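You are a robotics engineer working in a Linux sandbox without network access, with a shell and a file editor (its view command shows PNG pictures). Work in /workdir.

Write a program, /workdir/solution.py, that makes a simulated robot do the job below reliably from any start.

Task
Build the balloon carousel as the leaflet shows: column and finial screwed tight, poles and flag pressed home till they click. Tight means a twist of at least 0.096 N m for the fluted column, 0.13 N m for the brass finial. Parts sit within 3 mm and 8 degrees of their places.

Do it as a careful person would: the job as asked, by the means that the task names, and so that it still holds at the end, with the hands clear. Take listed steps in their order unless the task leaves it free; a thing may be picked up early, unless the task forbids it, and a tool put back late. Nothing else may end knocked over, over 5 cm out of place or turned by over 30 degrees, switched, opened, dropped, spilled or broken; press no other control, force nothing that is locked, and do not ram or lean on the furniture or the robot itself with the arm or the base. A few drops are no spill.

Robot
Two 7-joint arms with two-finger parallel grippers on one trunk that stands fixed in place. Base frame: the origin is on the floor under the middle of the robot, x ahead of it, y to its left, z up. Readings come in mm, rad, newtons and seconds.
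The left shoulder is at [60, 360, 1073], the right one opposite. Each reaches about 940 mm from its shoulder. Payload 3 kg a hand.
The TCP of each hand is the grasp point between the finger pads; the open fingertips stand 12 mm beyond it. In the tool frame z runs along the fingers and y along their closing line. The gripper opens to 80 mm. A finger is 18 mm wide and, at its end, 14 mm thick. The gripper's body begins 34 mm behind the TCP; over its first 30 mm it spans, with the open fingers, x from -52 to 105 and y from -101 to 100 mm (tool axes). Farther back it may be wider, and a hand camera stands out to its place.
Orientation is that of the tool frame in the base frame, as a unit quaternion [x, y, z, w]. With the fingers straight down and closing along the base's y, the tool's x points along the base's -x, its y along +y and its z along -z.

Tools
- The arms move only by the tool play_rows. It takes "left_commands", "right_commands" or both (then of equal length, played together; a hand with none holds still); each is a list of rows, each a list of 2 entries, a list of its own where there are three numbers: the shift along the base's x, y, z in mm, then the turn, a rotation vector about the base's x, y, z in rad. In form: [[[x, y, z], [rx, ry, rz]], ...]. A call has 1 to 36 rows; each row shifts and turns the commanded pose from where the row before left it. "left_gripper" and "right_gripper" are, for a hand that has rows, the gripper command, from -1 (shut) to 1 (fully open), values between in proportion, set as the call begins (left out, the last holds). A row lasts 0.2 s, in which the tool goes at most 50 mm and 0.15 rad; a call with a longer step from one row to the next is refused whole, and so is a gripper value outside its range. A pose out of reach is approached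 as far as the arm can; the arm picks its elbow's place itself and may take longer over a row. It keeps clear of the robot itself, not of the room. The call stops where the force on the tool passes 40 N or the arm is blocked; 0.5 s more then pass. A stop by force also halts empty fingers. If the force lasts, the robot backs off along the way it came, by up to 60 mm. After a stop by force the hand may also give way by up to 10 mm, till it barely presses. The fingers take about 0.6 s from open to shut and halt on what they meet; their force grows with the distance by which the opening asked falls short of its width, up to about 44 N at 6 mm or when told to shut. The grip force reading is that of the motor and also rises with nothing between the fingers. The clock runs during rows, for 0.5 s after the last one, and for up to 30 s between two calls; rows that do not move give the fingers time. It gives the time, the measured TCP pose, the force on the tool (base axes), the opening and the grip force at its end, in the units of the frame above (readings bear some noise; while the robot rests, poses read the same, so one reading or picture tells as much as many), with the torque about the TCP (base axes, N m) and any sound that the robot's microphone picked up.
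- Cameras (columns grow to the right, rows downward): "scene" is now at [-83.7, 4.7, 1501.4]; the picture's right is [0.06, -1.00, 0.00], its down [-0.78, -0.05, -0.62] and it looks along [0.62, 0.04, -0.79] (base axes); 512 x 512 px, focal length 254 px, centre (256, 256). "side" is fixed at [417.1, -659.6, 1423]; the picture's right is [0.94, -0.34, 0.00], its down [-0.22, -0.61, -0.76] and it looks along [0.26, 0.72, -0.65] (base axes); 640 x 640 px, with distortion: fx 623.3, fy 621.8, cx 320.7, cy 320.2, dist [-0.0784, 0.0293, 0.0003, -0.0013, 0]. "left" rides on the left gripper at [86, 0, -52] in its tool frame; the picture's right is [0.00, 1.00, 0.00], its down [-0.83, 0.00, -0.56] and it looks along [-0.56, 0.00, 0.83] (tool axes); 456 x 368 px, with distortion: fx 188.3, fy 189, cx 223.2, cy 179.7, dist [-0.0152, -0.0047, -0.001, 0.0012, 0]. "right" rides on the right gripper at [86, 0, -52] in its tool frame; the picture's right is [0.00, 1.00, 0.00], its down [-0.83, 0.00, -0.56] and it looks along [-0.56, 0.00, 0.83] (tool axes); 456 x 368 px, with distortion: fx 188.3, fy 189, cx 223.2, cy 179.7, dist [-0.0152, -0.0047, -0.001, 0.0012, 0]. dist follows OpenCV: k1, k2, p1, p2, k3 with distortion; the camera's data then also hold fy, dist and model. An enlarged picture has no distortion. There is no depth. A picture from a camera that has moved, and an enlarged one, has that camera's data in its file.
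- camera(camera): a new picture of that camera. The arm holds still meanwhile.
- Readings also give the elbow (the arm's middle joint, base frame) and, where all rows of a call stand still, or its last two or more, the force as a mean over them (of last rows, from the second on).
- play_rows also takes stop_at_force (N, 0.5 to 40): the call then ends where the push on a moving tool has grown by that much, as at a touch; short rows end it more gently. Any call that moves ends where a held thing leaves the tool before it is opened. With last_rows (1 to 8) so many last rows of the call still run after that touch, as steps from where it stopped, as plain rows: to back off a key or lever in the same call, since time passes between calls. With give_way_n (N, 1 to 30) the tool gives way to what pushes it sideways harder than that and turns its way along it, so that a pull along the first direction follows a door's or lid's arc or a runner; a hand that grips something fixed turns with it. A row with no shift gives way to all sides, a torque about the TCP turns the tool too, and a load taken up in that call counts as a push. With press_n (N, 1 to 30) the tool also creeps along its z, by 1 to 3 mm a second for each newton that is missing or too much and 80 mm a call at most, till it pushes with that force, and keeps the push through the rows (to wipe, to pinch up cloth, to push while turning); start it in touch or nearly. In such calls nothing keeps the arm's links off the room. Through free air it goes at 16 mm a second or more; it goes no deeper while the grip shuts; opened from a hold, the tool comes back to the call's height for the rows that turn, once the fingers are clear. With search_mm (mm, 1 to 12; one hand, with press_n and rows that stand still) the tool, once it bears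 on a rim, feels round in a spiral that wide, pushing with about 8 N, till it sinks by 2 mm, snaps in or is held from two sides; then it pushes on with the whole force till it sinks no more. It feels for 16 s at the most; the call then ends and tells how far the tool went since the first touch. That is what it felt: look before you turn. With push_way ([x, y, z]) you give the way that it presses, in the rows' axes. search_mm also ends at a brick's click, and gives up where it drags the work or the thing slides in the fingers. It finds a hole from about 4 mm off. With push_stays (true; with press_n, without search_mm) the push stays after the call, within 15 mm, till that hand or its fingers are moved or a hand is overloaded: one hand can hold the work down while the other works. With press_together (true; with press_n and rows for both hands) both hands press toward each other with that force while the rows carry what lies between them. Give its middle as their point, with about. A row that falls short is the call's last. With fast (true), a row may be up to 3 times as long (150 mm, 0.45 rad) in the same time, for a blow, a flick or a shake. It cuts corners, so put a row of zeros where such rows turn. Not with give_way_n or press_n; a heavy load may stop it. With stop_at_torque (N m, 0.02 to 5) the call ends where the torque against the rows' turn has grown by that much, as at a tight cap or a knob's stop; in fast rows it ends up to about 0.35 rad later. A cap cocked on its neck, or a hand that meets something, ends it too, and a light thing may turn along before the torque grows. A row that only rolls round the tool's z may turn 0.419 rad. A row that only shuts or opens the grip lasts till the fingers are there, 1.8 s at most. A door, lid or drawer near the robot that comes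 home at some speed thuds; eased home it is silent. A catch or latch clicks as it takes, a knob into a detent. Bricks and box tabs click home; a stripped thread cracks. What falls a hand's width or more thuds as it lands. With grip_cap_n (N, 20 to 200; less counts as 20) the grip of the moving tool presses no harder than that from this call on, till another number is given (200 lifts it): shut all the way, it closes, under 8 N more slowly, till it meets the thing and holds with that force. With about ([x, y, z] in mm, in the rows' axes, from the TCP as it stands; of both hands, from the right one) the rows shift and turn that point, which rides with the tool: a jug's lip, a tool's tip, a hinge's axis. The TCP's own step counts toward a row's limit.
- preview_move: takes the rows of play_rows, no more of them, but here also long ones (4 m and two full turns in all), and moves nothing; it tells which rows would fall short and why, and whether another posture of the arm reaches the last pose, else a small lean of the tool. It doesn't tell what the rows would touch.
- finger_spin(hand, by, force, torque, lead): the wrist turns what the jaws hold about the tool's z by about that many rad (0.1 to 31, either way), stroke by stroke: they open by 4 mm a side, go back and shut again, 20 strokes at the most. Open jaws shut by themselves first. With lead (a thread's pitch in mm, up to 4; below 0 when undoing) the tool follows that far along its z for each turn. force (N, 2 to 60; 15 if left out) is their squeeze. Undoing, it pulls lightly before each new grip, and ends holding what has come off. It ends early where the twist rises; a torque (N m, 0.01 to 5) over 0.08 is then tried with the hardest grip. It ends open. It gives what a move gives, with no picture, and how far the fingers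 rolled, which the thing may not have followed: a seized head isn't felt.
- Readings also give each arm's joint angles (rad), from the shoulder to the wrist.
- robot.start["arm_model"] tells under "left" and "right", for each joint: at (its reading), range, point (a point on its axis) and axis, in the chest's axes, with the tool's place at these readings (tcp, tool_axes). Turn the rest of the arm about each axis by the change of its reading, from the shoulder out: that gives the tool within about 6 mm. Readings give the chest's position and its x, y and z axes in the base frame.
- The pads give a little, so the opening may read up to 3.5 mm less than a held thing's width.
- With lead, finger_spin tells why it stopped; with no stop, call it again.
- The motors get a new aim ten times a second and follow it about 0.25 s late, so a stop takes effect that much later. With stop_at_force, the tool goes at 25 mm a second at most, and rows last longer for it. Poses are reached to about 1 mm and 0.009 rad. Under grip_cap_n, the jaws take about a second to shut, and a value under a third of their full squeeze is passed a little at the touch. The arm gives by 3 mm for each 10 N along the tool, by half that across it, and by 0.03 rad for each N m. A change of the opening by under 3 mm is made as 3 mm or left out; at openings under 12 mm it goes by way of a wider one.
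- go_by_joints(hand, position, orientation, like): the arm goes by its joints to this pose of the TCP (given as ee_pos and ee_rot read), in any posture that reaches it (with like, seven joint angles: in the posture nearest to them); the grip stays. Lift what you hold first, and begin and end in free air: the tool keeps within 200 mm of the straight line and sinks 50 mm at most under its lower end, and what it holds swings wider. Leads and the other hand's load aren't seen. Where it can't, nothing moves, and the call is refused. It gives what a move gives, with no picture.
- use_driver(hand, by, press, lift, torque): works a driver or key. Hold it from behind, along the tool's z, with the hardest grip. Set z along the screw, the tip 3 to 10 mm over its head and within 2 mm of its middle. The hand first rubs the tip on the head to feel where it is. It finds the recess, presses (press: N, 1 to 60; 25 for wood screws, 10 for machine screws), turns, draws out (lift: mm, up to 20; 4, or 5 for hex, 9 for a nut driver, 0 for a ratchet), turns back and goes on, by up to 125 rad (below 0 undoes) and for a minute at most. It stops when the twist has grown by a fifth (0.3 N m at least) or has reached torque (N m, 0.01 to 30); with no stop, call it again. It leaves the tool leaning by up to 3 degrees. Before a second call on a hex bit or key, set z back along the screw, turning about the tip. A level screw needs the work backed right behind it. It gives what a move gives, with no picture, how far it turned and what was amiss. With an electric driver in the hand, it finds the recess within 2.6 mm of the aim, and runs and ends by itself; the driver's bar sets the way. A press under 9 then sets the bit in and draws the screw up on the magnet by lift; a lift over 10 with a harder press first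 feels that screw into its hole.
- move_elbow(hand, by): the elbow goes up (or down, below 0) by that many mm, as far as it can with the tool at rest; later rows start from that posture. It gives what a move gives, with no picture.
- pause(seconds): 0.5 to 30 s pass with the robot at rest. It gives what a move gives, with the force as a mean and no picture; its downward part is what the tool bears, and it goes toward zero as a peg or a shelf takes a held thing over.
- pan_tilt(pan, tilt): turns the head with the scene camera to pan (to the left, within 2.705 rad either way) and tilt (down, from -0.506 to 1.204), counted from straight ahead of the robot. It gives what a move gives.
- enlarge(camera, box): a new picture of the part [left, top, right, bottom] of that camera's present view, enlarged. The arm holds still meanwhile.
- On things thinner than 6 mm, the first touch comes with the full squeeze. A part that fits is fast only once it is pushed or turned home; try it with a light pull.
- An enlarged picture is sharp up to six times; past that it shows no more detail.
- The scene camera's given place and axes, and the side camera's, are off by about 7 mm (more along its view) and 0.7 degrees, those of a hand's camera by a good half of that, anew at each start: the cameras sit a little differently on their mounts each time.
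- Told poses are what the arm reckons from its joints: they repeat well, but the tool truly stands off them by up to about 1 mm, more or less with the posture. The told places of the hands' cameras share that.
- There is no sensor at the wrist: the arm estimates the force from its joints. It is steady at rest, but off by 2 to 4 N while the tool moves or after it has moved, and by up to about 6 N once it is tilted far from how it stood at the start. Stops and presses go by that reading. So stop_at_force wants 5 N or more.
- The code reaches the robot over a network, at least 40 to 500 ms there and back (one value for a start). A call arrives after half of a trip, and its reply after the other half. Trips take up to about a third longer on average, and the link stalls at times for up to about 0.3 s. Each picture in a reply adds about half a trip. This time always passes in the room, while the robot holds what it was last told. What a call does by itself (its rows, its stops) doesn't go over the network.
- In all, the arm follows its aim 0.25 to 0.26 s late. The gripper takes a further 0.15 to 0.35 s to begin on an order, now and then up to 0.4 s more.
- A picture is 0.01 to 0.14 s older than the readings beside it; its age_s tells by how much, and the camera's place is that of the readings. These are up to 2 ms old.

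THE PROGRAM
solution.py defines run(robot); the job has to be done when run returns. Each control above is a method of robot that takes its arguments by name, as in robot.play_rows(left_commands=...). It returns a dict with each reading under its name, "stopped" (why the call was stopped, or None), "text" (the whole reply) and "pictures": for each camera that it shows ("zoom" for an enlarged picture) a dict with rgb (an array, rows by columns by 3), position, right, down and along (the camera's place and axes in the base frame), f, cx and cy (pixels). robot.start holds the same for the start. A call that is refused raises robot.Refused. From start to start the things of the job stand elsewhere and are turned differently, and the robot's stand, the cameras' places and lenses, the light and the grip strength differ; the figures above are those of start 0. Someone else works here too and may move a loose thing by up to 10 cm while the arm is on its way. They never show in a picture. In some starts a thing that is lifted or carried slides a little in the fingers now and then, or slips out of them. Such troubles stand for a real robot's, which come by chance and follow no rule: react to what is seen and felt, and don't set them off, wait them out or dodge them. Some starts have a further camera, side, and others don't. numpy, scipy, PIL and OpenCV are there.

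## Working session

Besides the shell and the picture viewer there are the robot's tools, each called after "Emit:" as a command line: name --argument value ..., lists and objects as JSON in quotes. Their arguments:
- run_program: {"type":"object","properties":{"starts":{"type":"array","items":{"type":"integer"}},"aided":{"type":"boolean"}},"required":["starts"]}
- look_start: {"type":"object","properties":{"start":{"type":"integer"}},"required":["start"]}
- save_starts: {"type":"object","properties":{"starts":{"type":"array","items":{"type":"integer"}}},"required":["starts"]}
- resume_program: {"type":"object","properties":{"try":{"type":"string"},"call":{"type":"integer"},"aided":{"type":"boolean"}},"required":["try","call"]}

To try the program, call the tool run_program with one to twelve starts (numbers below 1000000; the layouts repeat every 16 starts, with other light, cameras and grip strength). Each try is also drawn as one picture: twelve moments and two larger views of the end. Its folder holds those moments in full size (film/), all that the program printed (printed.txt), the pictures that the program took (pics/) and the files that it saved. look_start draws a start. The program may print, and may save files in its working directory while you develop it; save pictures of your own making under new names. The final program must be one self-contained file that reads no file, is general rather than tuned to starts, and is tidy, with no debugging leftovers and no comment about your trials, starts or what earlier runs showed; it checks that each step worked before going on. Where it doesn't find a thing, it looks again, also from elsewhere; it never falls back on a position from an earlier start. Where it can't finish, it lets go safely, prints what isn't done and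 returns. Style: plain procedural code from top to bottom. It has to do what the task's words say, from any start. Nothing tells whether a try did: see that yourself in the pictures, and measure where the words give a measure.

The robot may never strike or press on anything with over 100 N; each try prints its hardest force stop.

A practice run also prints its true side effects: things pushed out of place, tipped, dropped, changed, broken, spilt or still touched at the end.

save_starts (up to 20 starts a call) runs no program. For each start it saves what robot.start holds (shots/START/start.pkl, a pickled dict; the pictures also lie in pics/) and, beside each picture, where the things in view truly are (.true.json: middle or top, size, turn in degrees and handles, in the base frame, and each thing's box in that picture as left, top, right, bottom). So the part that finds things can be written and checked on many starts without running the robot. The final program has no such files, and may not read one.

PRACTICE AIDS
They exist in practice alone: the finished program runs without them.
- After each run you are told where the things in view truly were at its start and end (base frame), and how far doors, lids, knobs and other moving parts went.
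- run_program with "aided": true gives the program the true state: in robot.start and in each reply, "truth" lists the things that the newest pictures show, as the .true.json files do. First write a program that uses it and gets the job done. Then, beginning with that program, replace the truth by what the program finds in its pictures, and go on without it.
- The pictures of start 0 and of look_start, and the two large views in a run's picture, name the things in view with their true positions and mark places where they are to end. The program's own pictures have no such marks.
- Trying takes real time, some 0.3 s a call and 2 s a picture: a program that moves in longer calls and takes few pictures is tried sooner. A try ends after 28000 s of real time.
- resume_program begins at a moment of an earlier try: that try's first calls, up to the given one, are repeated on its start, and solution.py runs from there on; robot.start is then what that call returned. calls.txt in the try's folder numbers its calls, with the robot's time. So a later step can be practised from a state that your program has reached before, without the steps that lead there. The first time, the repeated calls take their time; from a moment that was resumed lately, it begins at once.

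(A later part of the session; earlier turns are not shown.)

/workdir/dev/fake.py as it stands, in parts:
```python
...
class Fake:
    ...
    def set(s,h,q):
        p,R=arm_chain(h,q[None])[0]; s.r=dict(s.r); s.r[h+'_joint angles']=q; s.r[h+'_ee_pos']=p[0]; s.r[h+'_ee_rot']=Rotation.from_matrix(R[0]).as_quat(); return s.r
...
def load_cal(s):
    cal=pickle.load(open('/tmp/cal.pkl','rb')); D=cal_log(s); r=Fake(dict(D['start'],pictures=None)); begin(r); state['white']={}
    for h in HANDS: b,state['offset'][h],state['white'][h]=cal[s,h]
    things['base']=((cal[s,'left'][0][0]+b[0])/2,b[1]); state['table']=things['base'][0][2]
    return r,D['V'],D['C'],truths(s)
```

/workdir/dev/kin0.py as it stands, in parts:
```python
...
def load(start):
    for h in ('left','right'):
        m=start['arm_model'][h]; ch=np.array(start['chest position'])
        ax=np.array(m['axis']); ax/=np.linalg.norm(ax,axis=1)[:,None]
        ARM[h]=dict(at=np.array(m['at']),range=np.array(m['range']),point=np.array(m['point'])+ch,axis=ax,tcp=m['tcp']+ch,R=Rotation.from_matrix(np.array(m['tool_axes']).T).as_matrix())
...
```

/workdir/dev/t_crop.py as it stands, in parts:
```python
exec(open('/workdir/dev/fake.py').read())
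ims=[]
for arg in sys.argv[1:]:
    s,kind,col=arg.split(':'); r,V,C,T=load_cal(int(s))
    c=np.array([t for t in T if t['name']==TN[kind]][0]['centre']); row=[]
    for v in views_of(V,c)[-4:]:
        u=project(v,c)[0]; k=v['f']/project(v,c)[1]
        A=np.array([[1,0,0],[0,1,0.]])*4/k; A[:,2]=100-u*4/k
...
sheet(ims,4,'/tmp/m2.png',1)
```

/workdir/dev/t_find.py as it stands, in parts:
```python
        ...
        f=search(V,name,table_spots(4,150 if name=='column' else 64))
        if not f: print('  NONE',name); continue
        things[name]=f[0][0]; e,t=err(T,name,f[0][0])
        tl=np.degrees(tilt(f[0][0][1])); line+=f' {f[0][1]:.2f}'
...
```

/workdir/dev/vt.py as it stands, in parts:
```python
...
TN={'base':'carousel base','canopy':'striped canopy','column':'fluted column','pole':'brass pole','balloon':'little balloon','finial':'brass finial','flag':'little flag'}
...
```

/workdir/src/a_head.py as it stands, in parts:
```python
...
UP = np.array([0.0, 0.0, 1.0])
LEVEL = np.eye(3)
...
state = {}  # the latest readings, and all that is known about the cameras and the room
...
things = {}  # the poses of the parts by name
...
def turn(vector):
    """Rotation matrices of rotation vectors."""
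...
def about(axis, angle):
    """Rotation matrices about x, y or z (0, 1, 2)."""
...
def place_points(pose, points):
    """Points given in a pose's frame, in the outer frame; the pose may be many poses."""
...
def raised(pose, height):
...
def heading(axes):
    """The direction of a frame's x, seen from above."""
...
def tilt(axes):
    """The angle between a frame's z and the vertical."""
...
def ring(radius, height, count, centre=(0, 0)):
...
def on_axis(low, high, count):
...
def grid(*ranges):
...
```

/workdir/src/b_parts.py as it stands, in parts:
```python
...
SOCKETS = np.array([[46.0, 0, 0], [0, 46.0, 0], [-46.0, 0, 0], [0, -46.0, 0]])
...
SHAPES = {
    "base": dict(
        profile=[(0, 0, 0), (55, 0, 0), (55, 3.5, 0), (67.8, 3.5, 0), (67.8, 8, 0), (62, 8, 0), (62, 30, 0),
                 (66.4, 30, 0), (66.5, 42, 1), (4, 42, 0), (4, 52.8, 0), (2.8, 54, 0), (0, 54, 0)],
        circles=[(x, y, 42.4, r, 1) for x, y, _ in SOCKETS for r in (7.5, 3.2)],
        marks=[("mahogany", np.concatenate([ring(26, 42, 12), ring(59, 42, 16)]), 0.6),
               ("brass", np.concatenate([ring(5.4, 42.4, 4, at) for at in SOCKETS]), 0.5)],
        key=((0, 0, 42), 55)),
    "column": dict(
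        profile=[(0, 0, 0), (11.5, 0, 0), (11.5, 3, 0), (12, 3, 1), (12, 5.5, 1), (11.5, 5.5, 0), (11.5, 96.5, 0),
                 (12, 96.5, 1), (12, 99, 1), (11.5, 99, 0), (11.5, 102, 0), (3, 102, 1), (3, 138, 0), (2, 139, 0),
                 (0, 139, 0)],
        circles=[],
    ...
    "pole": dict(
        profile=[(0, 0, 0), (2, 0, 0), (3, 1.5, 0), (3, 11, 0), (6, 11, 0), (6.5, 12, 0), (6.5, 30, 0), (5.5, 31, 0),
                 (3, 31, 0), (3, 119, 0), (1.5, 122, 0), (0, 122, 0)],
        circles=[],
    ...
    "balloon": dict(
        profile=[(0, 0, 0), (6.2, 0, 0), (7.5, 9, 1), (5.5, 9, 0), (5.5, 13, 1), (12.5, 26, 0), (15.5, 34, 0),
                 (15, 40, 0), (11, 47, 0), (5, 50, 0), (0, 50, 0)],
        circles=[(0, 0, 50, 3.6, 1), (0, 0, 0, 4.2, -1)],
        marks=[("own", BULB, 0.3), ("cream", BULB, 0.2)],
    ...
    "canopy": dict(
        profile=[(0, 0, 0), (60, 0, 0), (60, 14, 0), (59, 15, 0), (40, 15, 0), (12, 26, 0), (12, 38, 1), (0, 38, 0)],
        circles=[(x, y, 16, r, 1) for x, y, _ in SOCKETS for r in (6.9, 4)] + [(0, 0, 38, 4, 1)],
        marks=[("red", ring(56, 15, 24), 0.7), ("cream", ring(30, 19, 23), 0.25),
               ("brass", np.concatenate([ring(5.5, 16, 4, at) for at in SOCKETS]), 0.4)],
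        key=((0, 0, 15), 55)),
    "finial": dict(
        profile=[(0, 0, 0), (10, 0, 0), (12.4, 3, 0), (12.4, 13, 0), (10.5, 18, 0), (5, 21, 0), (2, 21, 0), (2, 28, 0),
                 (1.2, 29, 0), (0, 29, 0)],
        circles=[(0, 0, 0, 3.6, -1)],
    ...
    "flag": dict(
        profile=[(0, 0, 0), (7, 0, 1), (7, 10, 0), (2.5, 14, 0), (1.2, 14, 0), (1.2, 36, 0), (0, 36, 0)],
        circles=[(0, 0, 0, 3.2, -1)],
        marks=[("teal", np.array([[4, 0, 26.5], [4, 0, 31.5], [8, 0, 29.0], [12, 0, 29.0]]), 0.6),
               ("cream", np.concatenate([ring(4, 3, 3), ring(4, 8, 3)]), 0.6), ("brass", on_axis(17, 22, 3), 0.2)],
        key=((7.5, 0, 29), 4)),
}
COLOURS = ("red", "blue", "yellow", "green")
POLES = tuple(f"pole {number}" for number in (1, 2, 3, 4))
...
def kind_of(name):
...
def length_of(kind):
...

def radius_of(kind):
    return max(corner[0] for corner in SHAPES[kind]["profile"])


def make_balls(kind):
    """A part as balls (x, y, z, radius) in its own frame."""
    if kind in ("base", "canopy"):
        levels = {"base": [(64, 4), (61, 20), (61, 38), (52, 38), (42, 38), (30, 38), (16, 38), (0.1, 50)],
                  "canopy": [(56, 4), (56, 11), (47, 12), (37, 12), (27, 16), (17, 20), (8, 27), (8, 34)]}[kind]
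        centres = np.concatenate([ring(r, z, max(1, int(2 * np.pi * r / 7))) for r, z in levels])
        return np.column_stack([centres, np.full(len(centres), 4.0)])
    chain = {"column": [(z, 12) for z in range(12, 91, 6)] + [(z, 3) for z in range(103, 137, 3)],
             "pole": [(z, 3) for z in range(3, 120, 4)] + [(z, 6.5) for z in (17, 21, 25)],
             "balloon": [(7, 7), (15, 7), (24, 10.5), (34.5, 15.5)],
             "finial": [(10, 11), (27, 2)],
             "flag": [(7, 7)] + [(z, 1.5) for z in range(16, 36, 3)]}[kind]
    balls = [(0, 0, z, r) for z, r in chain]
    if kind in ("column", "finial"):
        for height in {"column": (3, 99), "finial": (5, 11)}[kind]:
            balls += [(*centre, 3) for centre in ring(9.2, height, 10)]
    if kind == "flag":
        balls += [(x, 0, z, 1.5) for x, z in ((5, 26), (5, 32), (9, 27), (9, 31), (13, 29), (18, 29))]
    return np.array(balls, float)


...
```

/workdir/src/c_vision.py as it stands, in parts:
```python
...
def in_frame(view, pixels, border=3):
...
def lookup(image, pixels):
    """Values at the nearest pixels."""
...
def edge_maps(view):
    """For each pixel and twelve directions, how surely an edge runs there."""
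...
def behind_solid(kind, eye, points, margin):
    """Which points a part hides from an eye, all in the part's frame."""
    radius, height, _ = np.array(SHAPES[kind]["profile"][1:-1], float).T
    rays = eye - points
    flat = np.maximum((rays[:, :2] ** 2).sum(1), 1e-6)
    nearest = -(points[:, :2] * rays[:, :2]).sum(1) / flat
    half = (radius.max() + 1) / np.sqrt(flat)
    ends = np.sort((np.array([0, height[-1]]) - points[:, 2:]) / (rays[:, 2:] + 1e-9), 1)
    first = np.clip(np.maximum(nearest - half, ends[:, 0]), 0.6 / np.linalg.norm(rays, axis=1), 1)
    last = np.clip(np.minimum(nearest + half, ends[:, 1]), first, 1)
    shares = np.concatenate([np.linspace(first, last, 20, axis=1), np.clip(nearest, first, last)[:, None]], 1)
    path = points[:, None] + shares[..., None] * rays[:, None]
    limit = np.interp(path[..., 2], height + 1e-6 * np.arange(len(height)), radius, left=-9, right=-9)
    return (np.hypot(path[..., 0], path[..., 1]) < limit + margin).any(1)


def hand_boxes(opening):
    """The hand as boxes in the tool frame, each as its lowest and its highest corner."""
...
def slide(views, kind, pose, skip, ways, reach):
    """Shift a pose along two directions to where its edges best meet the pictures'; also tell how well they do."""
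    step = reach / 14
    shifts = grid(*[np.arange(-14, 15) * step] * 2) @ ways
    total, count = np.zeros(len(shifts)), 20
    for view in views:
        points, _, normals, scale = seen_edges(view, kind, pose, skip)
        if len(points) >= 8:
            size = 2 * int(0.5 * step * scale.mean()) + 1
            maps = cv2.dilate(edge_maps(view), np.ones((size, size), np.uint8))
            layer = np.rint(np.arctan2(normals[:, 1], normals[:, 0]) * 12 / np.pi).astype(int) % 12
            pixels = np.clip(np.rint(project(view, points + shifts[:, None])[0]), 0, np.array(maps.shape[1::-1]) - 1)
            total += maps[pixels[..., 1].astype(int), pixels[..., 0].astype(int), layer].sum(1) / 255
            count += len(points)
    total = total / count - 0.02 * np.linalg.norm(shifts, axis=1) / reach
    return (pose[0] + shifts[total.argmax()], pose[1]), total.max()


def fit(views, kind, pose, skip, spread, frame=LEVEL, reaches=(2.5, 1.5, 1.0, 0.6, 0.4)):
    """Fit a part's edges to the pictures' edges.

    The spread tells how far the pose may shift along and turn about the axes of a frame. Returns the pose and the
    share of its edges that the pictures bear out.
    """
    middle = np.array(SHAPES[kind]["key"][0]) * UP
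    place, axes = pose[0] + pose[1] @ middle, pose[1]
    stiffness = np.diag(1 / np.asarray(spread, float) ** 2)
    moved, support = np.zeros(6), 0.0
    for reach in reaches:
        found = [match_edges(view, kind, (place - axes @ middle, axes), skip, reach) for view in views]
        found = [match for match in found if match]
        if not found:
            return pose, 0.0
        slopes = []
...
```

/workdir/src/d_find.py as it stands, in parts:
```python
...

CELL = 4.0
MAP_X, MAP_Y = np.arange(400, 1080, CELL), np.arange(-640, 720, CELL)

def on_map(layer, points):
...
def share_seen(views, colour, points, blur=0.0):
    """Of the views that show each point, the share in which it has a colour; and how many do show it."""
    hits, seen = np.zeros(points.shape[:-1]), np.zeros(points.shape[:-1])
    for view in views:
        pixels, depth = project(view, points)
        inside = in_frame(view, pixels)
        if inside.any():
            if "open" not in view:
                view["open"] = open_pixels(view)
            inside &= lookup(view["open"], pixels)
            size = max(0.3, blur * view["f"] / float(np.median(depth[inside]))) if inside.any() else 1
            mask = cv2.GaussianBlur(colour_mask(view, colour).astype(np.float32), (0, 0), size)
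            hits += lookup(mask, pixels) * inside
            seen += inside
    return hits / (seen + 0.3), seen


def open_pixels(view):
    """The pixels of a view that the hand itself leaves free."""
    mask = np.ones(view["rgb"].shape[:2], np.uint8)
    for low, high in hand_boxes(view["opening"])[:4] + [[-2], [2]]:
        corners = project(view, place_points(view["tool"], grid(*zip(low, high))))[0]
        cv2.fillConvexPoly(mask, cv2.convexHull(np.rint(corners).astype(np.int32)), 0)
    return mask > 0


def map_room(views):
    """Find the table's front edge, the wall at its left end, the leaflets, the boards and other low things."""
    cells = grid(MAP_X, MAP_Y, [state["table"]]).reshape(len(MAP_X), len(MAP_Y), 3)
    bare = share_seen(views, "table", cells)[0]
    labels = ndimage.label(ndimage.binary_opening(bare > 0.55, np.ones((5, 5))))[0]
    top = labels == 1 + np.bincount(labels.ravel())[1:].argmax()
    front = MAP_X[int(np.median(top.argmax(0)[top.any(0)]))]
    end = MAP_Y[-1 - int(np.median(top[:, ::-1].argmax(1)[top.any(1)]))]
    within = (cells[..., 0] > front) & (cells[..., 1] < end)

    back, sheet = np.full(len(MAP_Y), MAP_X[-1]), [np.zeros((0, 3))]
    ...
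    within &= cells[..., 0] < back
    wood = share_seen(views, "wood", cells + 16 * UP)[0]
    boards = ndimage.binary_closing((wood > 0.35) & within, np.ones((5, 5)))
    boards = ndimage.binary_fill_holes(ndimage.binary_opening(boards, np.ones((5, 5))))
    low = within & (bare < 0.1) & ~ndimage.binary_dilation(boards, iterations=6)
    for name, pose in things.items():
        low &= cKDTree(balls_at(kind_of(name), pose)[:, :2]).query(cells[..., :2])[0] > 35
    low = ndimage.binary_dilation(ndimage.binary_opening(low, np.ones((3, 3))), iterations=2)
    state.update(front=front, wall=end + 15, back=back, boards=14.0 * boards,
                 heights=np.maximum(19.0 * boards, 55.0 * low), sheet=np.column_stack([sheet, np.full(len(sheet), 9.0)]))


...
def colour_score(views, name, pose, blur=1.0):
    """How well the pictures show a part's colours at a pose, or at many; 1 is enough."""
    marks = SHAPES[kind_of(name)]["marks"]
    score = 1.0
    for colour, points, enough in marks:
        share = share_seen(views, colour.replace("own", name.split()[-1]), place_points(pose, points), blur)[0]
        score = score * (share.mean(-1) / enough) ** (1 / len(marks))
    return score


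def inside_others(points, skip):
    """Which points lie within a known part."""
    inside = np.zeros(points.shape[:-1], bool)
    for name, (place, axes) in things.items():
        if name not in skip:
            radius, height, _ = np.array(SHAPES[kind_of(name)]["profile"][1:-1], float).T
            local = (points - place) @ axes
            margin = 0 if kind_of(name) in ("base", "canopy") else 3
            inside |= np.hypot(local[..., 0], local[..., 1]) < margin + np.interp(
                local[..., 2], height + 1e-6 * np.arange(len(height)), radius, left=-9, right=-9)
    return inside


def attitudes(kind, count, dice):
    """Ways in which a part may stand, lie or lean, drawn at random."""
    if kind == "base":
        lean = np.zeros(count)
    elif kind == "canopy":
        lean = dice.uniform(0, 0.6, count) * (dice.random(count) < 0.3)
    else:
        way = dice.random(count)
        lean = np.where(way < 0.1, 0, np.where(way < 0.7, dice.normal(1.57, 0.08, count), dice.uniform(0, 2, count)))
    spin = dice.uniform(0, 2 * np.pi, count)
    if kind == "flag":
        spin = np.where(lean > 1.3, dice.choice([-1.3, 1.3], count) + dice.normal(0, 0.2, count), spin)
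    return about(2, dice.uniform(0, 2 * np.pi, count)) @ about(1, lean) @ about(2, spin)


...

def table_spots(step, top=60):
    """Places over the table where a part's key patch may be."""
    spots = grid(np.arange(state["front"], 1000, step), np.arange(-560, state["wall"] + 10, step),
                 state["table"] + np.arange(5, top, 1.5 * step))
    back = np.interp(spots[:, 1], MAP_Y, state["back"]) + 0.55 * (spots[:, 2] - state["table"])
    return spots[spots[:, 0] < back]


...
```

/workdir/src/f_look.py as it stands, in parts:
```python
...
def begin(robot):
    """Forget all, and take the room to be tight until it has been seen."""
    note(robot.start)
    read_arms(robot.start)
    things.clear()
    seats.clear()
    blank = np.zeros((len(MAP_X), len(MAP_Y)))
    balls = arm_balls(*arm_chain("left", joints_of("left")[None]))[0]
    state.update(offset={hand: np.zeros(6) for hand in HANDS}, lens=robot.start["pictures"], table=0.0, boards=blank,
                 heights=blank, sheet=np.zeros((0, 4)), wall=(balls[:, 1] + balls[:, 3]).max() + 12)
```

View /tmp/o.png

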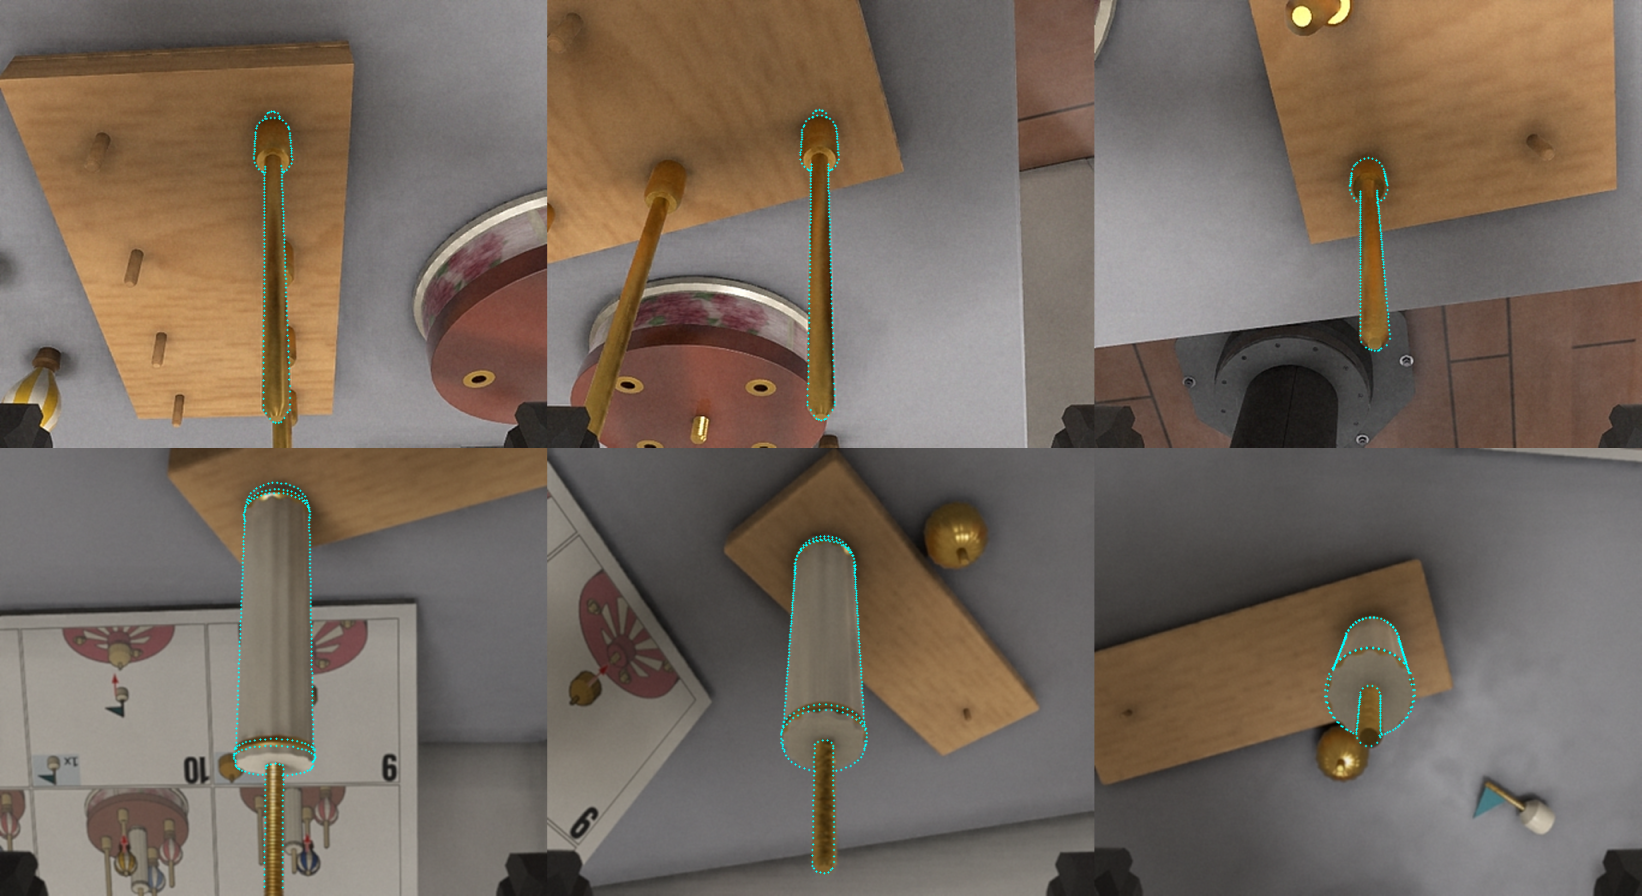

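```bash
cd /workdir && python3 - <<'EOF'
import re
p='src/b_parts.py'; s=open(p).read()
def rep(a,b):
    global s
    assert s.count(a)==1,a
    s=s.replace(a,b)
rep('''        profile=[(0, 0, 0), (11.5, 0, 0), (11.5, 3, 0), (12, 3, 1), (12, 5.5, 1), (11.5, 5.5, 0), (11.5, 96.5, 0),
                 (12, 96.5, 1), (12, 99, 1), (11.5, 99, 0), (11.5, 102, 0), (3, 102, 1), (3, 138, 0), (2, 139, 0),
                 (0, 139, 0)],''','''        profile=[(0, 0, 0), (11.7, 0, 0), (11.8, 3.3, 0), (12.3, 3.3, 1), (12.3, 5.6, 1), (11.8, 5.6, 0),
                 (11.8, 96.4, 0), (12.3, 96.4, 1), (12.3, 98.6, 1), (11.8, 98.6, 0), (11.7, 101.2, 0), (2.7, 101.2, 1),
                 (2.7, 138, 0), (2, 139, 0), (0, 139, 0)],''')
rep('''        profile=[(0, 0, 0), (2, 0, 0), (3, 1.5, 0), (3, 11, 0), (6, 11, 0), (6.5, 12, 0), (6.5, 30, 0), (5.5, 31, 0),
                 (3, 31, 0), (3, 119, 0), (1.5, 122, 0), (0, 122, 0)],''','''        profile=[(0, 0, 0), (1.8, 0, 0), (2.9, 1.7, 0), (2.9, 11, 0), (6.1, 11, 0), (6.3, 28, 0), (5.3, 29.3, 0),
                 (2.9, 29.3, 0), (2.9, 119, 0), (1.3, 122, 0), (0, 122, 0)],''')
rep('''        profile=[(0, 0, 0), (6.2, 0, 0), (7.5, 9, 1), (5.5, 9, 0), (5.5, 13, 1), (12.5, 26, 0), (15.5, 34, 0),
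                 (15, 40, 0), (11, 47, 0), (5, 50, 0), (0, 50, 0)],
        circles=[(0, 0, 50, 3.6, 1), (0, 0, 0, 4.2, -1)],''','''        profile=[(0, 0, 0), (6.1, 0, 0), (7.7, 8, 1), (5.5, 8, 0), (5.6, 12.9, 1), (13.5, 26.8, 0), (15.2, 33.5, 0),
                 (14.6, 40.6, 0), (11.4, 46.5, 0), (3.4, 50, 0), (0, 50, 0)],
        circles=[(0, 0, 50, 3.4, 1), (0, 0, 0, 4.2, -1)],''')
rep('''        profile=[(0, 0, 0), (60, 0, 0), (60, 14, 0), (59, 15, 0), (40, 15, 0), (12, 26, 0), (12, 38, 1), (0, 38, 0)],
        circles=[(x, y, 16, r, 1) for x, y, _ in SOCKETS for r in (6.9, 4)] + [(0, 0, 38, 4, 1)],
        marks=[("red", ring(56, 15, 24), 0.7), ("cream", ring(30, 19, 23), 0.25),
               ("brass", np.concatenate([ring(5.5, 16, 4, at) for at in SOCKETS]), 0.4)],
        key=((0, 0, 15), 55)),''','''        profile=[(0, 0, 0), (59.8, 0, 0), (59.7, 11.8, 1), (38, 12, 1), (11.7, 25, 1), (11.9, 37, 1), (11, 38, 0),
                 (0, 38, 0)],
        circles=[(x, y, 12.1, r, 1) for x, y, _ in SOCKETS for r in (7, 3.75)] + [(0, 0, 38, 3.55, 1)],
        marks=[("red", ring(56, 12, 24), 0.7), ("cream", ring(30, 16, 23), 0.25),
               ("brass", np.concatenate([ring(5.5, 12, 4, at) for at in SOCKETS]), 0.4)],
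        key=((0, 0, 12), 55)),''')
rep('''        profile=[(0, 0, 0), (10, 0, 0), (12.4, 3, 0), (12.4, 13, 0), (10.5, 18, 0), (5, 21, 0), (2, 21, 0), (2, 28, 0),
                 (1.2, 29, 0), (0, 29, 0)],''','''        profile=[(0, 0, 0), (9.2, 0, 0), (12.1, 3, 0), (12.4, 12.5, 0), (11.4, 15.5, 0), (8.8, 19, 0), (6.2, 21, 0),
                 (2, 21, 0), (2, 27.7, 0), (1.4, 29, 0), (0, 29, 0)],''')
rep('''        profile=[(0, 0, 0), (7, 0, 1), (7, 10, 0), (2.5, 14, 0), (1.2, 14, 0), (1.2, 36, 0), (0, 36, 0)],
        circles=[(0, 0, 0, 3.2, -1)],''','''        profile=[(0, 0, 0), (6.4, 0, 1), (6.95, 10, 1), (2.8, 14.4, 0), (1.2, 14.6, 0), (1.1, 36, 0), (0, 36, 0)],
        circles=[(0, 0, 0, 3.3, -1)],''')
rep('''[12, 0, 29.0]]), 0.6),''','''[12, 0, 29.0]]), 0.45),''')
rep('''[(56, 4), (56, 11), (47, 12), (37, 12), (27, 16), (17, 20), (8, 27), (8, 34)]''','''[(56, 4), (56, 8), (47, 8), (37, 9), (27, 13), (17, 18), (8, 27), (8, 34)]''')
rep('''def radius_of(kind):
    return max(corner[0] for corner in SHAPES[kind]["profile"])
''','''def radius_of(kind):
    return max(corner[0] for corner in SHAPES[kind]["profile"])


def key_of(kind):
    return np.array(SHAPES[kind]["key"][0], float)


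def radius_at(kind, level):
    """A part's radius at levels along its axis; below zero beyond its ends."""
    radius, height, _ = np.array(SHAPES[kind]["profile"][1:-1], float).T
    return np.interp(level, height + 1e-6 * np.arange(len(height)), radius, left=-9, right=-9)


def lowest(kind, pose):
    """The height of a part's lowest point."""
    radius, height, _ = np.array(SHAPES[kind]["profile"], float).T
    lean = tilt(pose[1])[..., None]
    return pose[0][..., 2] + (height * np.cos(lean) - radius * np.sin(lean)).min(-1)
''')
open(p,'w').write(s)

p='src/c_vision.py'; s=open(p).read()
rep('''    radius, height, _ = np.array(SHAPES[kind]["profile"][1:-1], float).T
    rays = eye - points''','''    rays = eye - points''')
rep('''half = (radius.max() + 1) / np.sqrt(flat)''','''half = (radius_of(kind) + 1) / np.sqrt(flat)''')
rep('''np.array([0, height[-1]]) - points''','''np.array([0, length_of(kind)]) - points''')
rep('''    limit = np.interp(path[..., 2], height + 1e-6 * np.arange(len(height)), radius, left=-9, right=-9)
    return (np.hypot(path[..., 0], path[..., 1]) < limit + margin).any(1)''','''    return (np.hypot(path[..., 0], path[..., 1]) < radius_at(kind, path[..., 2]) + margin).any(1)''')
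rep('''            maps = cv2.dilate(edge_maps(view), np.ones((size, size), np.uint8))
            layer = np.rint(np.arctan2(normals[:, 1], normals[:, 0]) * 12 / np.pi).astype(int) % 12
            pixels = np.clip(np.rint(project(view, points + shifts[:, None])[0]), 0, np.array(maps.shape[1::-1]) - 1)
            total += maps[pixels[..., 1].astype(int), pixels[..., 0].astype(int), layer].sum(1) / 255
''','''            layer = np.rint(np.arctan2(normals[:, 1], normals[:, 0]) * 12 / np.pi).astype(int) % 12
            pixels = np.rint(project(view, points + shifts[:, None])[0]).astype(int)
            pixels = np.clip(pixels, 0, np.array(view["rgb"].shape[1::-1]) - 1)
            low, high = pixels.min((0, 1)), pixels.max((0, 1)) + 1
            maps = cv2.dilate(edge_maps(view)[low[1]:high[1], low[0]:high[0]], np.ones((size, size), np.uint8))
            total += maps[pixels[..., 1] - low[1], pixels[..., 0] - low[0], layer].sum(1) / 255
''')
rep('''    middle = np.array(SHAPES[kind]["key"][0]) * UP
''','''    middle = key_of(kind) * UP
''')
open(p,'w').write(s)

p='src/d_find.py'; s=open(p).read()
rep('''        if inside.any():
            if "open" not in view:
                view["open"] = open_pixels(view)
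            inside &= lookup(view["open"], pixels)
            size = max(0.3, blur * view["f"] / float(np.median(depth[inside]))) if inside.any() else 1
''','''        inside[inside] = depth[inside] < lookup(view["sight"], pixels[inside])
        if inside.any():
            size = max(0.3, blur * view["f"] / float(np.median(depth[inside])))
''')
a=s.index('def open_pixels'); b=s.index('def map_room')
s=s[:a]+'''def mark_sight(views, skip):
    """Note for each pixel how far it sees before the fingers or a known part cut its sight off."""
    for view in views:
        bodies = [place_points(view["tool"], grid(*zip(low, high)))
                  for low, high in hand_boxes(view["opening"])[:4] + [[-2], [2]]]
        for name in things.keys() - set(skip):
            rims = [ring(radius, height, 10) for radius, height, _ in SHAPES[kind_of(name)]["profile"]]
            bodies.append(place_points(things[name], np.concatenate(rims)))
        view["sight"] = np.full(view["rgb"].shape[:2], 9999, np.int16)
        for pixels, depth in sorted((project(view, body) for body in bodies), key=lambda body: -body[1].max()):
            if depth.min() > 20:
                cv2.fillConvexPoly(view["sight"], cv2.convexHull(np.rint(pixels).astype(np.int32)), int(depth.max()))


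'''+s[b:]
rep('''    cells = grid(MAP_X, MAP_Y, [state["table"]])''','''    mark_sight(views, [])
    cells = grid(MAP_X, MAP_Y, [state["table"]])''')
rep('''            radius, height, _ = np.array(SHAPES[kind_of(name)]["profile"][1:-1], float).T
            local''','''            local''')
rep('''margin + np.interp(
                local[..., 2], height + 1e-6 * np.arange(len(height)), radius, left=-9, right=-9)''','''margin + radius_at(kind_of(name), local[..., 2])''')
a=s.index('def attitudes'); b=s.index('def table_spots')
s=s[:a]+'''def drop_of(name, pose):
    """How far a part at a pose, or at many, is above the nearest thing that it could rest on."""
    kind = kind_of(name)
    above = lowest(kind, pose) - state["table"]
    middle = pose[0] + pose[1][..., 2] * length_of(kind) / 2
    board = np.maximum(*[on_map(state["near boards"], at) for at in (pose[0], middle)])
    levels = [0 * board, board] + ([board / 2] if kind == "pole" else [])
    for other in things.keys() & {"base", "canopy"} - {name}:
        over = np.linalg.norm((middle - things[other][0])[..., :2], axis=-1) < radius_of(other)
        levels.append(over * (things[other][0][2] + key_of(other)[2] - state["table"]))
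    drops = above[..., None] - np.stack(levels, -1)
    return np.take_along_axis(drops, np.abs(drops).argmin(-1)[..., None], -1)[..., 0] * (state["table"] > 0)


def attitudes(kind, count, dice):
    """Ways in which a part may stand, lie or lean, drawn at random."""
    if kind == "base":
        lean = np.zeros(count)
    elif kind == "canopy":
        lean = dice.uniform(0, 0.6, count) * (dice.random(count) < 0.3)
    else:
        way = dice.random(count)
        lying = dice.normal(LYING[kind], 0.08, count)
        lean = np.where(way < 0.15, 0, np.where(way < 0.75, lying, dice.uniform(0, 2, count)))
    spin = dice.uniform(0, 2 * np.pi, count)
    if kind == "flag":
        spin = np.where(lean > 1.3, dice.choice([-1.57, 1.57], count) + dice.normal(0, 0.35, count), spin)
    return about(2, dice.uniform(0, 2 * np.pi, count)) @ about(1, lean) @ about(2, spin)


def guesses(views, name, spots):
    """Likely poses of a part by its colours, the best first; its key patch is sought among the given spots."""
    kind = kind_of(name)
    key, size = key_of(kind), SHAPES[kind]["key"][1]
    colour, _, enough = SHAPES[kind]["marks"][0]
    spots = spots[share_seen(views, colour.replace("own", name.split()[-1]), spots, 0.5 * size)[0] > 0.5 * enough]
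    spots = spots[~inside_others(spots, [name])]
    if not len(spots):
        return []
    dice = np.random.default_rng(len(spots))
    count = 40000 if kind in ("pole", "column") else 8000
    keys, axes = spots[dice.integers(len(spots), size=count)], attitudes(kind, count, dice)
    long = length_of(kind) > 100
    for jitter in (4, 3, 2, 1.5, 1, 0):
        pose = (keys - axes @ key, axes)
        core = place_points(pose, on_axis(0.3 * length_of(kind), 0.9 * length_of(kind), 4))
        score = (1 - inside_others(core, [name]).mean(-1)) / (1 + (drop_of(name, pose) / (7 + 2 * jitter)) ** 4)
        score *= np.where(tilt(axes) < 0.15, 1, 0.9)
        score[score > 0.3] *= colour_score(views, name, (pose[0][score > 0.3], axes[score > 0.3]), 0.8 + 0.4 * jitter)
        best = []
        while len(best) < 12 and score.max() > 0.3:
            best.append(score.argmax())
            same = np.linalg.norm(keys - keys[best[-1]], axis=1) < max(14, size)
            if long:
                same = (np.linalg.norm(np.cross(keys - keys[best[-1]], axes[best[-1], :, 2]), axis=1) < 14) \\
                    & (axes[:, :, 2] @ axes[best[-1], :, 2] > 0.9)
            score[same] = -np.abs(score[same])
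        if not jitter or not best:
            return [(pose[0][i], axes[i]) for i in best if -score[i] > 0.5]
        best = np.repeat(best, 250)
        shake = dice.normal(size=(len(best), 7)) * dice.random((len(best), 1)) * jitter
        shake[::250] = 0
        keys = keys[best] + shake[:, :3] + axes[best, :, 2] * shake[:, 6:] * (3 if long else 0)
        swing = {"base": [0, 0, 0.08], "canopy": [0.015, 0.015, 0.08], "flag": [0.08] * 3}.get(kind, [0.015] * 3)
        axes = turn(shake[:, 3:6] * swing) @ axes[best]


def views_of(views, place):
    return [view for view in views if in_frame(view, project(view, place)[0], 12)]


def settle_pose(views, name, guess):
    """The best fitting pose near a guess, with the share of its edges that the pictures bear out."""
    kind, skip = kind_of(name), [name]
    middle = guess[0] + guess[1] @ key_of(kind)
    views = views_of(views, middle)

    def slid(axes):
        pose = (middle - axes @ key_of(kind), axes)
        return slide(views, kind, raised(pose, -drop_of(name, pose)), skip, LEVEL[:2], 8)

    found = []
    if tilt(guess[1]) < 0.25 or kind in ("balloon", "finial"):
        pose, depth = slid(about(2, heading(guess[1])))[0], 1.0
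        if not state["table"]:
            pose, depth = slide(views, kind, pose, skip, LEVEL[::2], 10)[0], 4.0
        found.append(fit(views, kind, pose, skip, [4, 4, depth, 0.003, 0.003, 0.15]))
        if found[0][1] > 0.55 or kind == "base":
            return found[0]
    tries = [guess[1]]
    if kind in ("balloon", "finial"):
        tries = [*about(2, np.arange(12) * np.pi / 6) @ about(1, LYING[kind]),
                 *about(2, np.arange(8) * np.pi / 4) @ about(1, 0.75)]
    for pose, _ in sorted(map(slid, tries), key=lambda option: -option[1])[:3]:
        pose, support = fit(views, kind, pose, skip, [4, 4, 2, 0.2, 0.2, 0.2], reaches=(3, 2.5, 2, 1.5, 1, 0.6, 0.4))
        found.append((pose, support * 0.9))
    return max(found, key=lambda option: option[1])


def search(views, name, spots):
    """The pose at which the pictures best show a part, and how sure that is."""
    mark_sight(views, [name])
    best = (None, 0.0)
    for guess in guesses(views, name, spots)[:5]:
        pose, support = settle_pose(views, name, guess)
        sure = support * min(1.0, float(colour_score(views, name, pose)))
        best = (pose, sure) if sure > best[1] else best
        if sure > 0.5:
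            break
    return best


'''+s[b:]
rep('''    state.update(front=front,''','''    state["near boards"] = 14.0 * ndimage.binary_dilation(boards, iterations=3)
    state.update(front=front,''')
open(p,'w').write(s)
p='src/b_parts.py'; s=open(p).read()
rep('''COLOURS = (''','''LYING = dict(column=1.57, pole=1.6, balloon=1.35, finial=1.57, flag=1.68)  # a part's tilt when it has fallen over
COLOURS = (''')
open(p,'w').write(s)
p='src/f_look.py'; s=open(p).read()
rep('''    state.update(offset=''','''    state["near boards"] = blank
    state.update(offset=''')
open(p,'w').write(s)
p='dev/t_find.py'; s=open(p).read()
rep('''        if not f: print('  NONE',name); continue
''','''        f=[f]
        if f[0][0] is None: print('  NONE',name); continue
''')
open(p,'w').write(s)
EOF
export OMP_NUM_THREADS=1; (python3 dev/t_find.py 32 33 34 35 > /tmp/a.txt 2>&1 & python3 dev/t_find.py 36 37 38 39 > /tmp/b.txt 2>&1; wait); cat /tmp/a.txt /tmp/b.txt
```

```text
   balloon red [ 64.13 303.11   7.33] tilt 44 0 [0.28] 5.8
32  0.76 0.28 0.50 0.52 0.54 0.66 0.56 0.58 0.61 0.62 0.66 0.56 27
   balloon red [122.59 247.97  -4.63] tilt 38 0 [0.33] 6.3
   pole 3 [-1.62  0.96 -7.36] tilt 0 0 [0.59] 2.0
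  NONE flag
33  0.73 0.33 0.64 0.70 0.61 0.68 0.69 0.67 0.59 0.68 0.67 24
   balloon red [119.35 -20.07  -0.09] tilt 0 0 [0.28] 7.3
   pole 1 [-0.65 -0.09 -6.48] tilt 0 0 [0.69] 1.9
   pole 2 [-0.75 -0.19 -6.94] tilt 0 0 [0.57] 1.9
   pole 3 [ 0.83  1.21 -6.84] tilt 0 0 [0.6] 1.7
   pole 4 [-0.78 -0.13 -7.17] tilt 0 0 [0.8] 1.6
34  0.69 0.28 0.61 0.61 0.54 0.63 0.69 0.57 0.60 0.80 0.72 0.65 25
   balloon red [-127.48  344.86   -1.53] tilt 76 0 [0.28] 6.3
35  0.75 0.28 0.53 0.61 0.55 0.69 0.62 0.60 0.58 0.62 0.77 0.51 28
   balloon red [ 91.73 312.94 -12.22] tilt 72 0 [0.32] 5.9
   pole 1 [ 0.49  1.38 -6.98] tilt 0 0 [0.7] 2.1
   pole 2 [ 0.9   0.59 -7.14] tilt 0 0 [0.67] 2.0
   pole 4 [-0.2   1.02 -6.99] tilt 0 0 [0.76] 2.0
  NONE flag
36  0.74 0.32 0.60 0.69 0.57 0.65 0.70 0.67 0.70 0.76 0.52 25
   balloon red [ 93.87 330.08  -3.81] tilt 45 0 [0.31] 6.5
   pole 1 [ 0.22 -1.1  -7.34] tilt 0 0 [0.58] 1.9
   pole 2 [ 0.07 -1.07 -7.42] tilt 0 0 [0.55] 2.0
  NONE flag
37  0.77 0.31 0.54 0.69 0.41 0.72 0.58 0.55 0.63 0.66 0.70 31
   balloon red [ 68.09 365.52   5.27] tilt 41 0 [0.33] 8.5
   pole 1 [-0.51  0.02 -7.21] tilt 0 0 [0.71] 1.8
   pole 2 [ 0.13  0.42 -7.39] tilt 0 0 [0.76] 1.8
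38  0.70 0.33 0.61 0.63 0.62 0.62 0.71 0.76 0.74 0.82 0.66 0.61 26
   balloon red [ 70.96 351.07  -0.34] tilt 0 0 [0.29] 6.2
   pole 3 [ 0.87  0.75 -7.18] tilt 0 0 [0.52] 1.9
39  0.65 0.29 0.58 0.58 0.50 0.63 0.69 0.72 0.52 0.67 0.63 0.54 25
```

```bash
cd /workdir && cat > dev/ed.py <<'EOF'
class Ed:
    def __init__(s,p): s.p='/workdir/'+p; s.s=open(s.p).read()
    def __enter__(s): return s
    def __exit__(s,t,*a):
        if t is None: open(s.p,'w').write(s.s)
    def rep(s,a,b):
        assert s.s.count(a)==1,(s.s.count(a),a)
        s.s=s.s.replace(a,b)
    def between(s,a,b,new):
        i=s.s.index(a); j=s.s.index(b,i) if b else len(s.s)
        s.s=s.s[:i]+new+s.s[j:]
EOF
python3 - <<'EOF'
import sys; sys.path.insert(0,'/workdir/dev')
from ed import Ed
with Ed('src/d_find.py') as e:
    e.between('def mark_sight','def map_room','''def mark_sight(views, sought=None):
    """Note how far each pixel sees before the fingers or a known part cut it off; one of the sought colour blinds it."""
    for view in views:
        bodies = [(place_points(view["tool"], grid(*zip(low, high))), False)
                  for low, high in hand_boxes(view["opening"])[:4] + [[-2], [2]]]
        for name in sorted(things.keys() - {sought}):
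            rims = [ring(radius, height, 10) for radius, height, _ in SHAPES[kind_of(name)]["profile"]]
            bodies.append((place_points(things[name], np.concatenate(rims)),
                           sought and marks_of(name)[0][0] == marks_of(sought)[0][0]))
        shadows = [(*project(view, points), alike) for points, alike in bodies]
        shadows = [(0 if alike else int(depth.max()), pixels) for pixels, depth, alike in shadows if depth.min() > 20]
        view["sight"] = np.full(view["rgb"].shape[:2], 9999, np.int16)
        for depth, pixels in sorted(shadows, key=lambda shadow: -shadow[0]):
            cv2.fillConvexPoly(view["sight"], cv2.convexHull(np.rint(pixels).astype(np.int32)), depth)


''')
    e.rep('mark_sight(views, [])','mark_sight(views)')
    e.rep('mark_sight(views, [name])','mark_sight(views, name)')
    e.rep('''    marks = SHAPES[kind_of(name)]["marks"]
''','''    marks = marks_of(name)
''')
    e.rep('''share_seen(views, colour.replace("own", name.split()[-1]), place_points''','''share_seen(views, colour, place_points''')
    e.rep('''SHAPES[kind]["marks"][0]
    spots = spots[share_seen(views, colour.replace("own", name.split()[-1]), spots''','''marks_of(name)[0]
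    spots = spots[share_seen(views, colour, spots''')
    e.rep('''    levels = [0 * board, board] + ([board / 2] if kind == "pole" else [])
''','''    levels = [0 * board, board]
    if kind == "pole":
        levels = [np.where(tilt(pose[1]) < 0.3, BOARD / 2, level) for level in levels]
''')
    e.rep('14.0 * ndimage','BOARD * ndimage'); e.rep('boards=14.0 * boards','boards=BOARD * boards')
    e.rep('CELL = 4.0\n','BOARD = 14.0\nCELL = 4.0\n')
with Ed('src/b_parts.py') as e:
    e.rep('''def radius_at(''','''def marks_of(name):
    return [(colour.replace("own", name.split()[-1]), *rest) for colour, *rest in SHAPES[kind_of(name)]["marks"]]


def radius_at(''')
EOF
python3 dev/t_crop.py 33:flag:teal 36:flag:teal 37:flag:teal 35:flag:teal
```

```text
(no output)
```

View /tmp/m2.png

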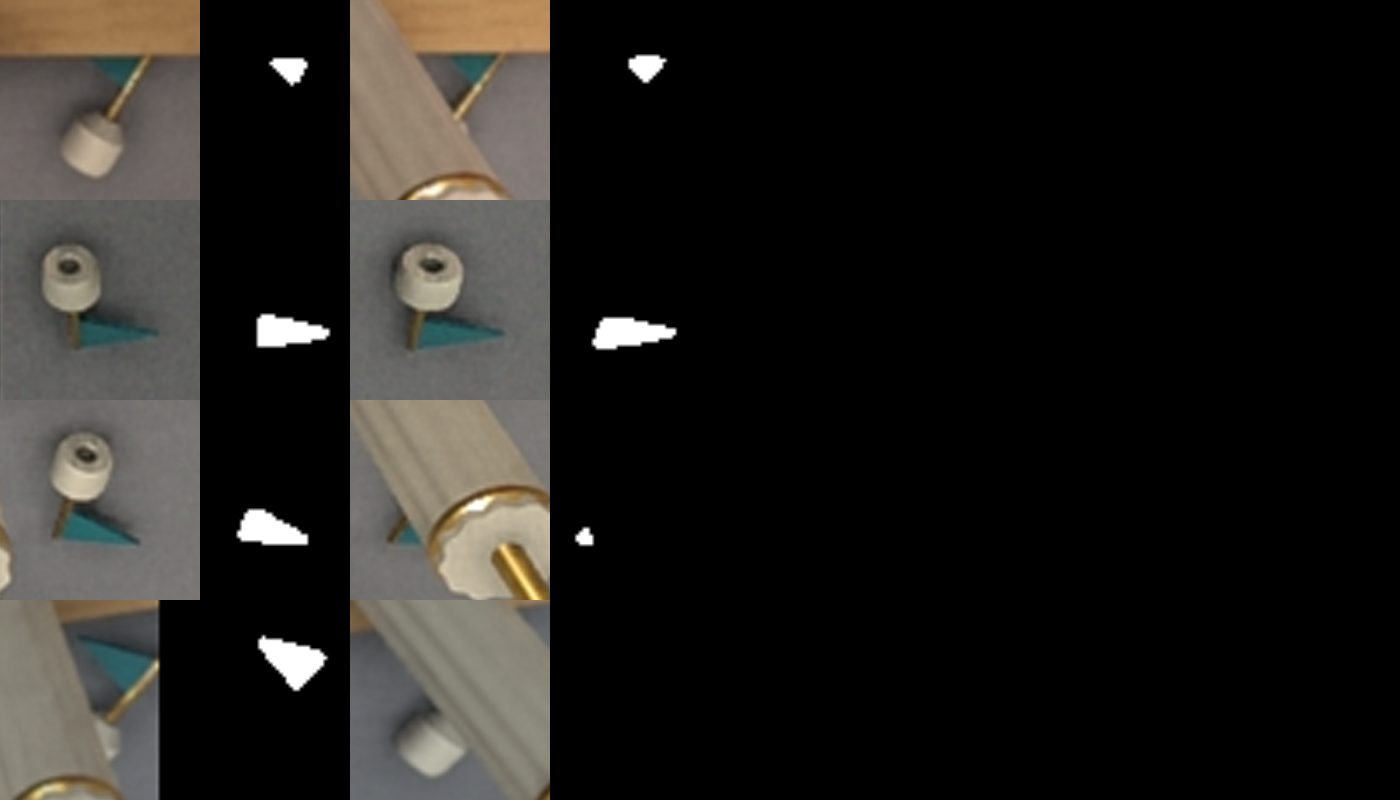

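```bash
cd /workdir && cat > /tmp/t.py <<'EOF'
exec(open('/workdir/dev/fake.py').read())
for s in (33,36,37):
    r,V,C,T=load_cal(s); th,st=pickle.load(open(f'/tmp/found{s}.pkl','rb')); things.update(th); things.pop('balloon red'); state.update(st)
    c=np.array([t for t in T if t['name']==TN['flag']][0]['centre'])
    mark_sight(V,'flag')
    sp=table_spots(4,64); sp=sp[np.linalg.norm(sp-c,axis=1)<40]
    sh,n=share_seen(V,'teal',sp,2); print(s,c,len(sp),sh.max(),sp[sh.argmax()],n[sh.argmax()],(sh>0.225).sum())
    print(np.interp(c[1],MAP_Y,state['back']))
    g=guesses(V,'flag',sp); print(len(g))
EOF
python3 /tmp/t.py
```

```text
33 [849. 270. 726.] 1626 0.6086983628894972 [840.   272.   724.69] 2.0 26
1076.0
0
36 [872. 340. 726.] 1583 0.7881634909173717 [884.   344.   725.08] 2.0 75
1076.0
0
37 [883. 276. 726.] 1591 0.7122976046342115 [888.  272.  730.5] 1.0 69
1076.0
0
```

```bash
cd /workdir && python3 - <<'EOF'
import sys; sys.path.insert(0,'/workdir/dev')
from ed import Ed
with Ed('src/b_parts.py') as e:
    e.rep(''', 0.6), ("brass", on_axis(17, 22, 3), 0.2)],''',''', 0.5)],''')
EOF
python3 /tmp/t.py; export OMP_NUM_THREADS=1; (python3 dev/t_find.py 32 33 34 35 > /tmp/a.txt 2>&1 & python3 dev/t_find.py 36 37 38 39 > /tmp/b.txt 2>&1; wait); cat /tmp/a.txt /tmp/b.txt
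```

```text
33 [849. 270. 726.] 1626 0.6086983628894972 [840.   272.   724.69] 2.0 26
1076.0
3
36 [872. 340. 726.] 1583 0.7881634909173717 [884.   344.   725.08] 2.0 75
1076.0
6
37 [883. 276. 726.] 1591 0.7122976046342115 [888.  272.  730.5] 1.0 69
1076.0
4
   balloon red [ 55.02 343.83  -5.07] tilt 42 0 [0.3] 8.3
   flag [-2.54 -2.26 -1.06] tilt 94 102 [0.53] 0.8
32  0.76 0.30 0.50 0.52 0.54 0.65 0.56 0.57 0.61 0.62 0.66 0.53 31
   balloon red [ 33.17 178.47 -13.5 ] tilt 76 0 [0.41] 7.1
33  0.73 0.41 0.64 0.70 0.61 0.68 0.69 0.67 0.65 0.68 0.67 0.54 26
   balloon red [ 78.04 -35.23  -2.76] tilt 43 0 [0.23] 7.5
   pole 1 [-0.65 -0.09 -6.48] tilt 0 0 [0.69] 2.1
   pole 2 [-0.75 -0.19 -6.97] tilt 0 0 [0.57] 2.1
   pole 3 [ 0.83  1.21 -6.82] tilt 0 0 [0.6] 2.1
   pole 4 [-0.78 -0.13 -6.84] tilt 0 0 [0.79] 2.2
   flag [-1.68 -0.42  5.34] tilt 110 102 [0.5] 0.7
34  0.69 0.23 0.61 0.61 0.54 0.63 0.69 0.57 0.60 0.79 0.73 0.50 27
   balloon red [ 33.67 297.1   -3.46] tilt 44 0 [0.34] 8.5
   pole 2 [-0.91 -0.2  -7.48] tilt 0 0 [0.52] 2.2
35  0.75 0.34 0.53 0.61 0.55 0.69 0.62 0.52 0.58 0.62 0.76 0.52 30
   balloon red [ 90.14 312.78 -10.89] tilt 83 0 [0.31] 8.2
   pole 1 [ 0.49  1.38 -6.98] tilt 0 0 [0.7] 2.1
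   pole 2 [ 0.91  0.58 -7.11] tilt 0 0 [0.67] 2.0
   pole 3 [ 0.41  1.51 -7.02] tilt 0 0 [0.63] 2.1
   pole 4 [-0.2   1.01 -6.88] tilt 0 0 [0.76] 1.9
   flag [-11.09 -13.2   11.91] tilt 0 102 [0.4] 1.1
36  0.74 0.31 0.60 0.69 0.57 0.65 0.70 0.67 0.63 0.76 0.53 0.40 28
   balloon red [ 43.36 108.82   7.88] tilt 38 77 [0.4] 7.5
   pole 1 [ 0.22 -1.1  -7.36] tilt 0 0 [0.58] 2.0
   pole 2 [ 0.07 -1.06 -7.28] tilt 0 0 [0.56] 2.0
   pole 4 [ 1.48 -0.33 -7.27] tilt 0 0 [0.6] 2.1
37  0.77 0.40 0.54 0.69 0.41 0.72 0.58 0.56 0.63 0.60 0.70 0.60 33
   balloon red [90.86 78.16 -0.55] tilt 0 0 [0.22] 8.9
   pole 2 [ 0.13  0.42 -7.39] tilt 0 0 [0.75] 2.1
   pole 3 [ 1.   -0.03 -7.49] tilt 0 0 [0.68] 1.9
38  0.70 0.22 0.61 0.63 0.62 0.62 0.77 0.75 0.68 0.82 0.66 0.61 27
   balloon red [ 71.53 293.   -10.65] tilt 73 0 [0.34] 8.5
39  0.65 0.34 0.58 0.58 0.50 0.63 0.67 0.72 0.67 0.54 0.64 0.55 28
```

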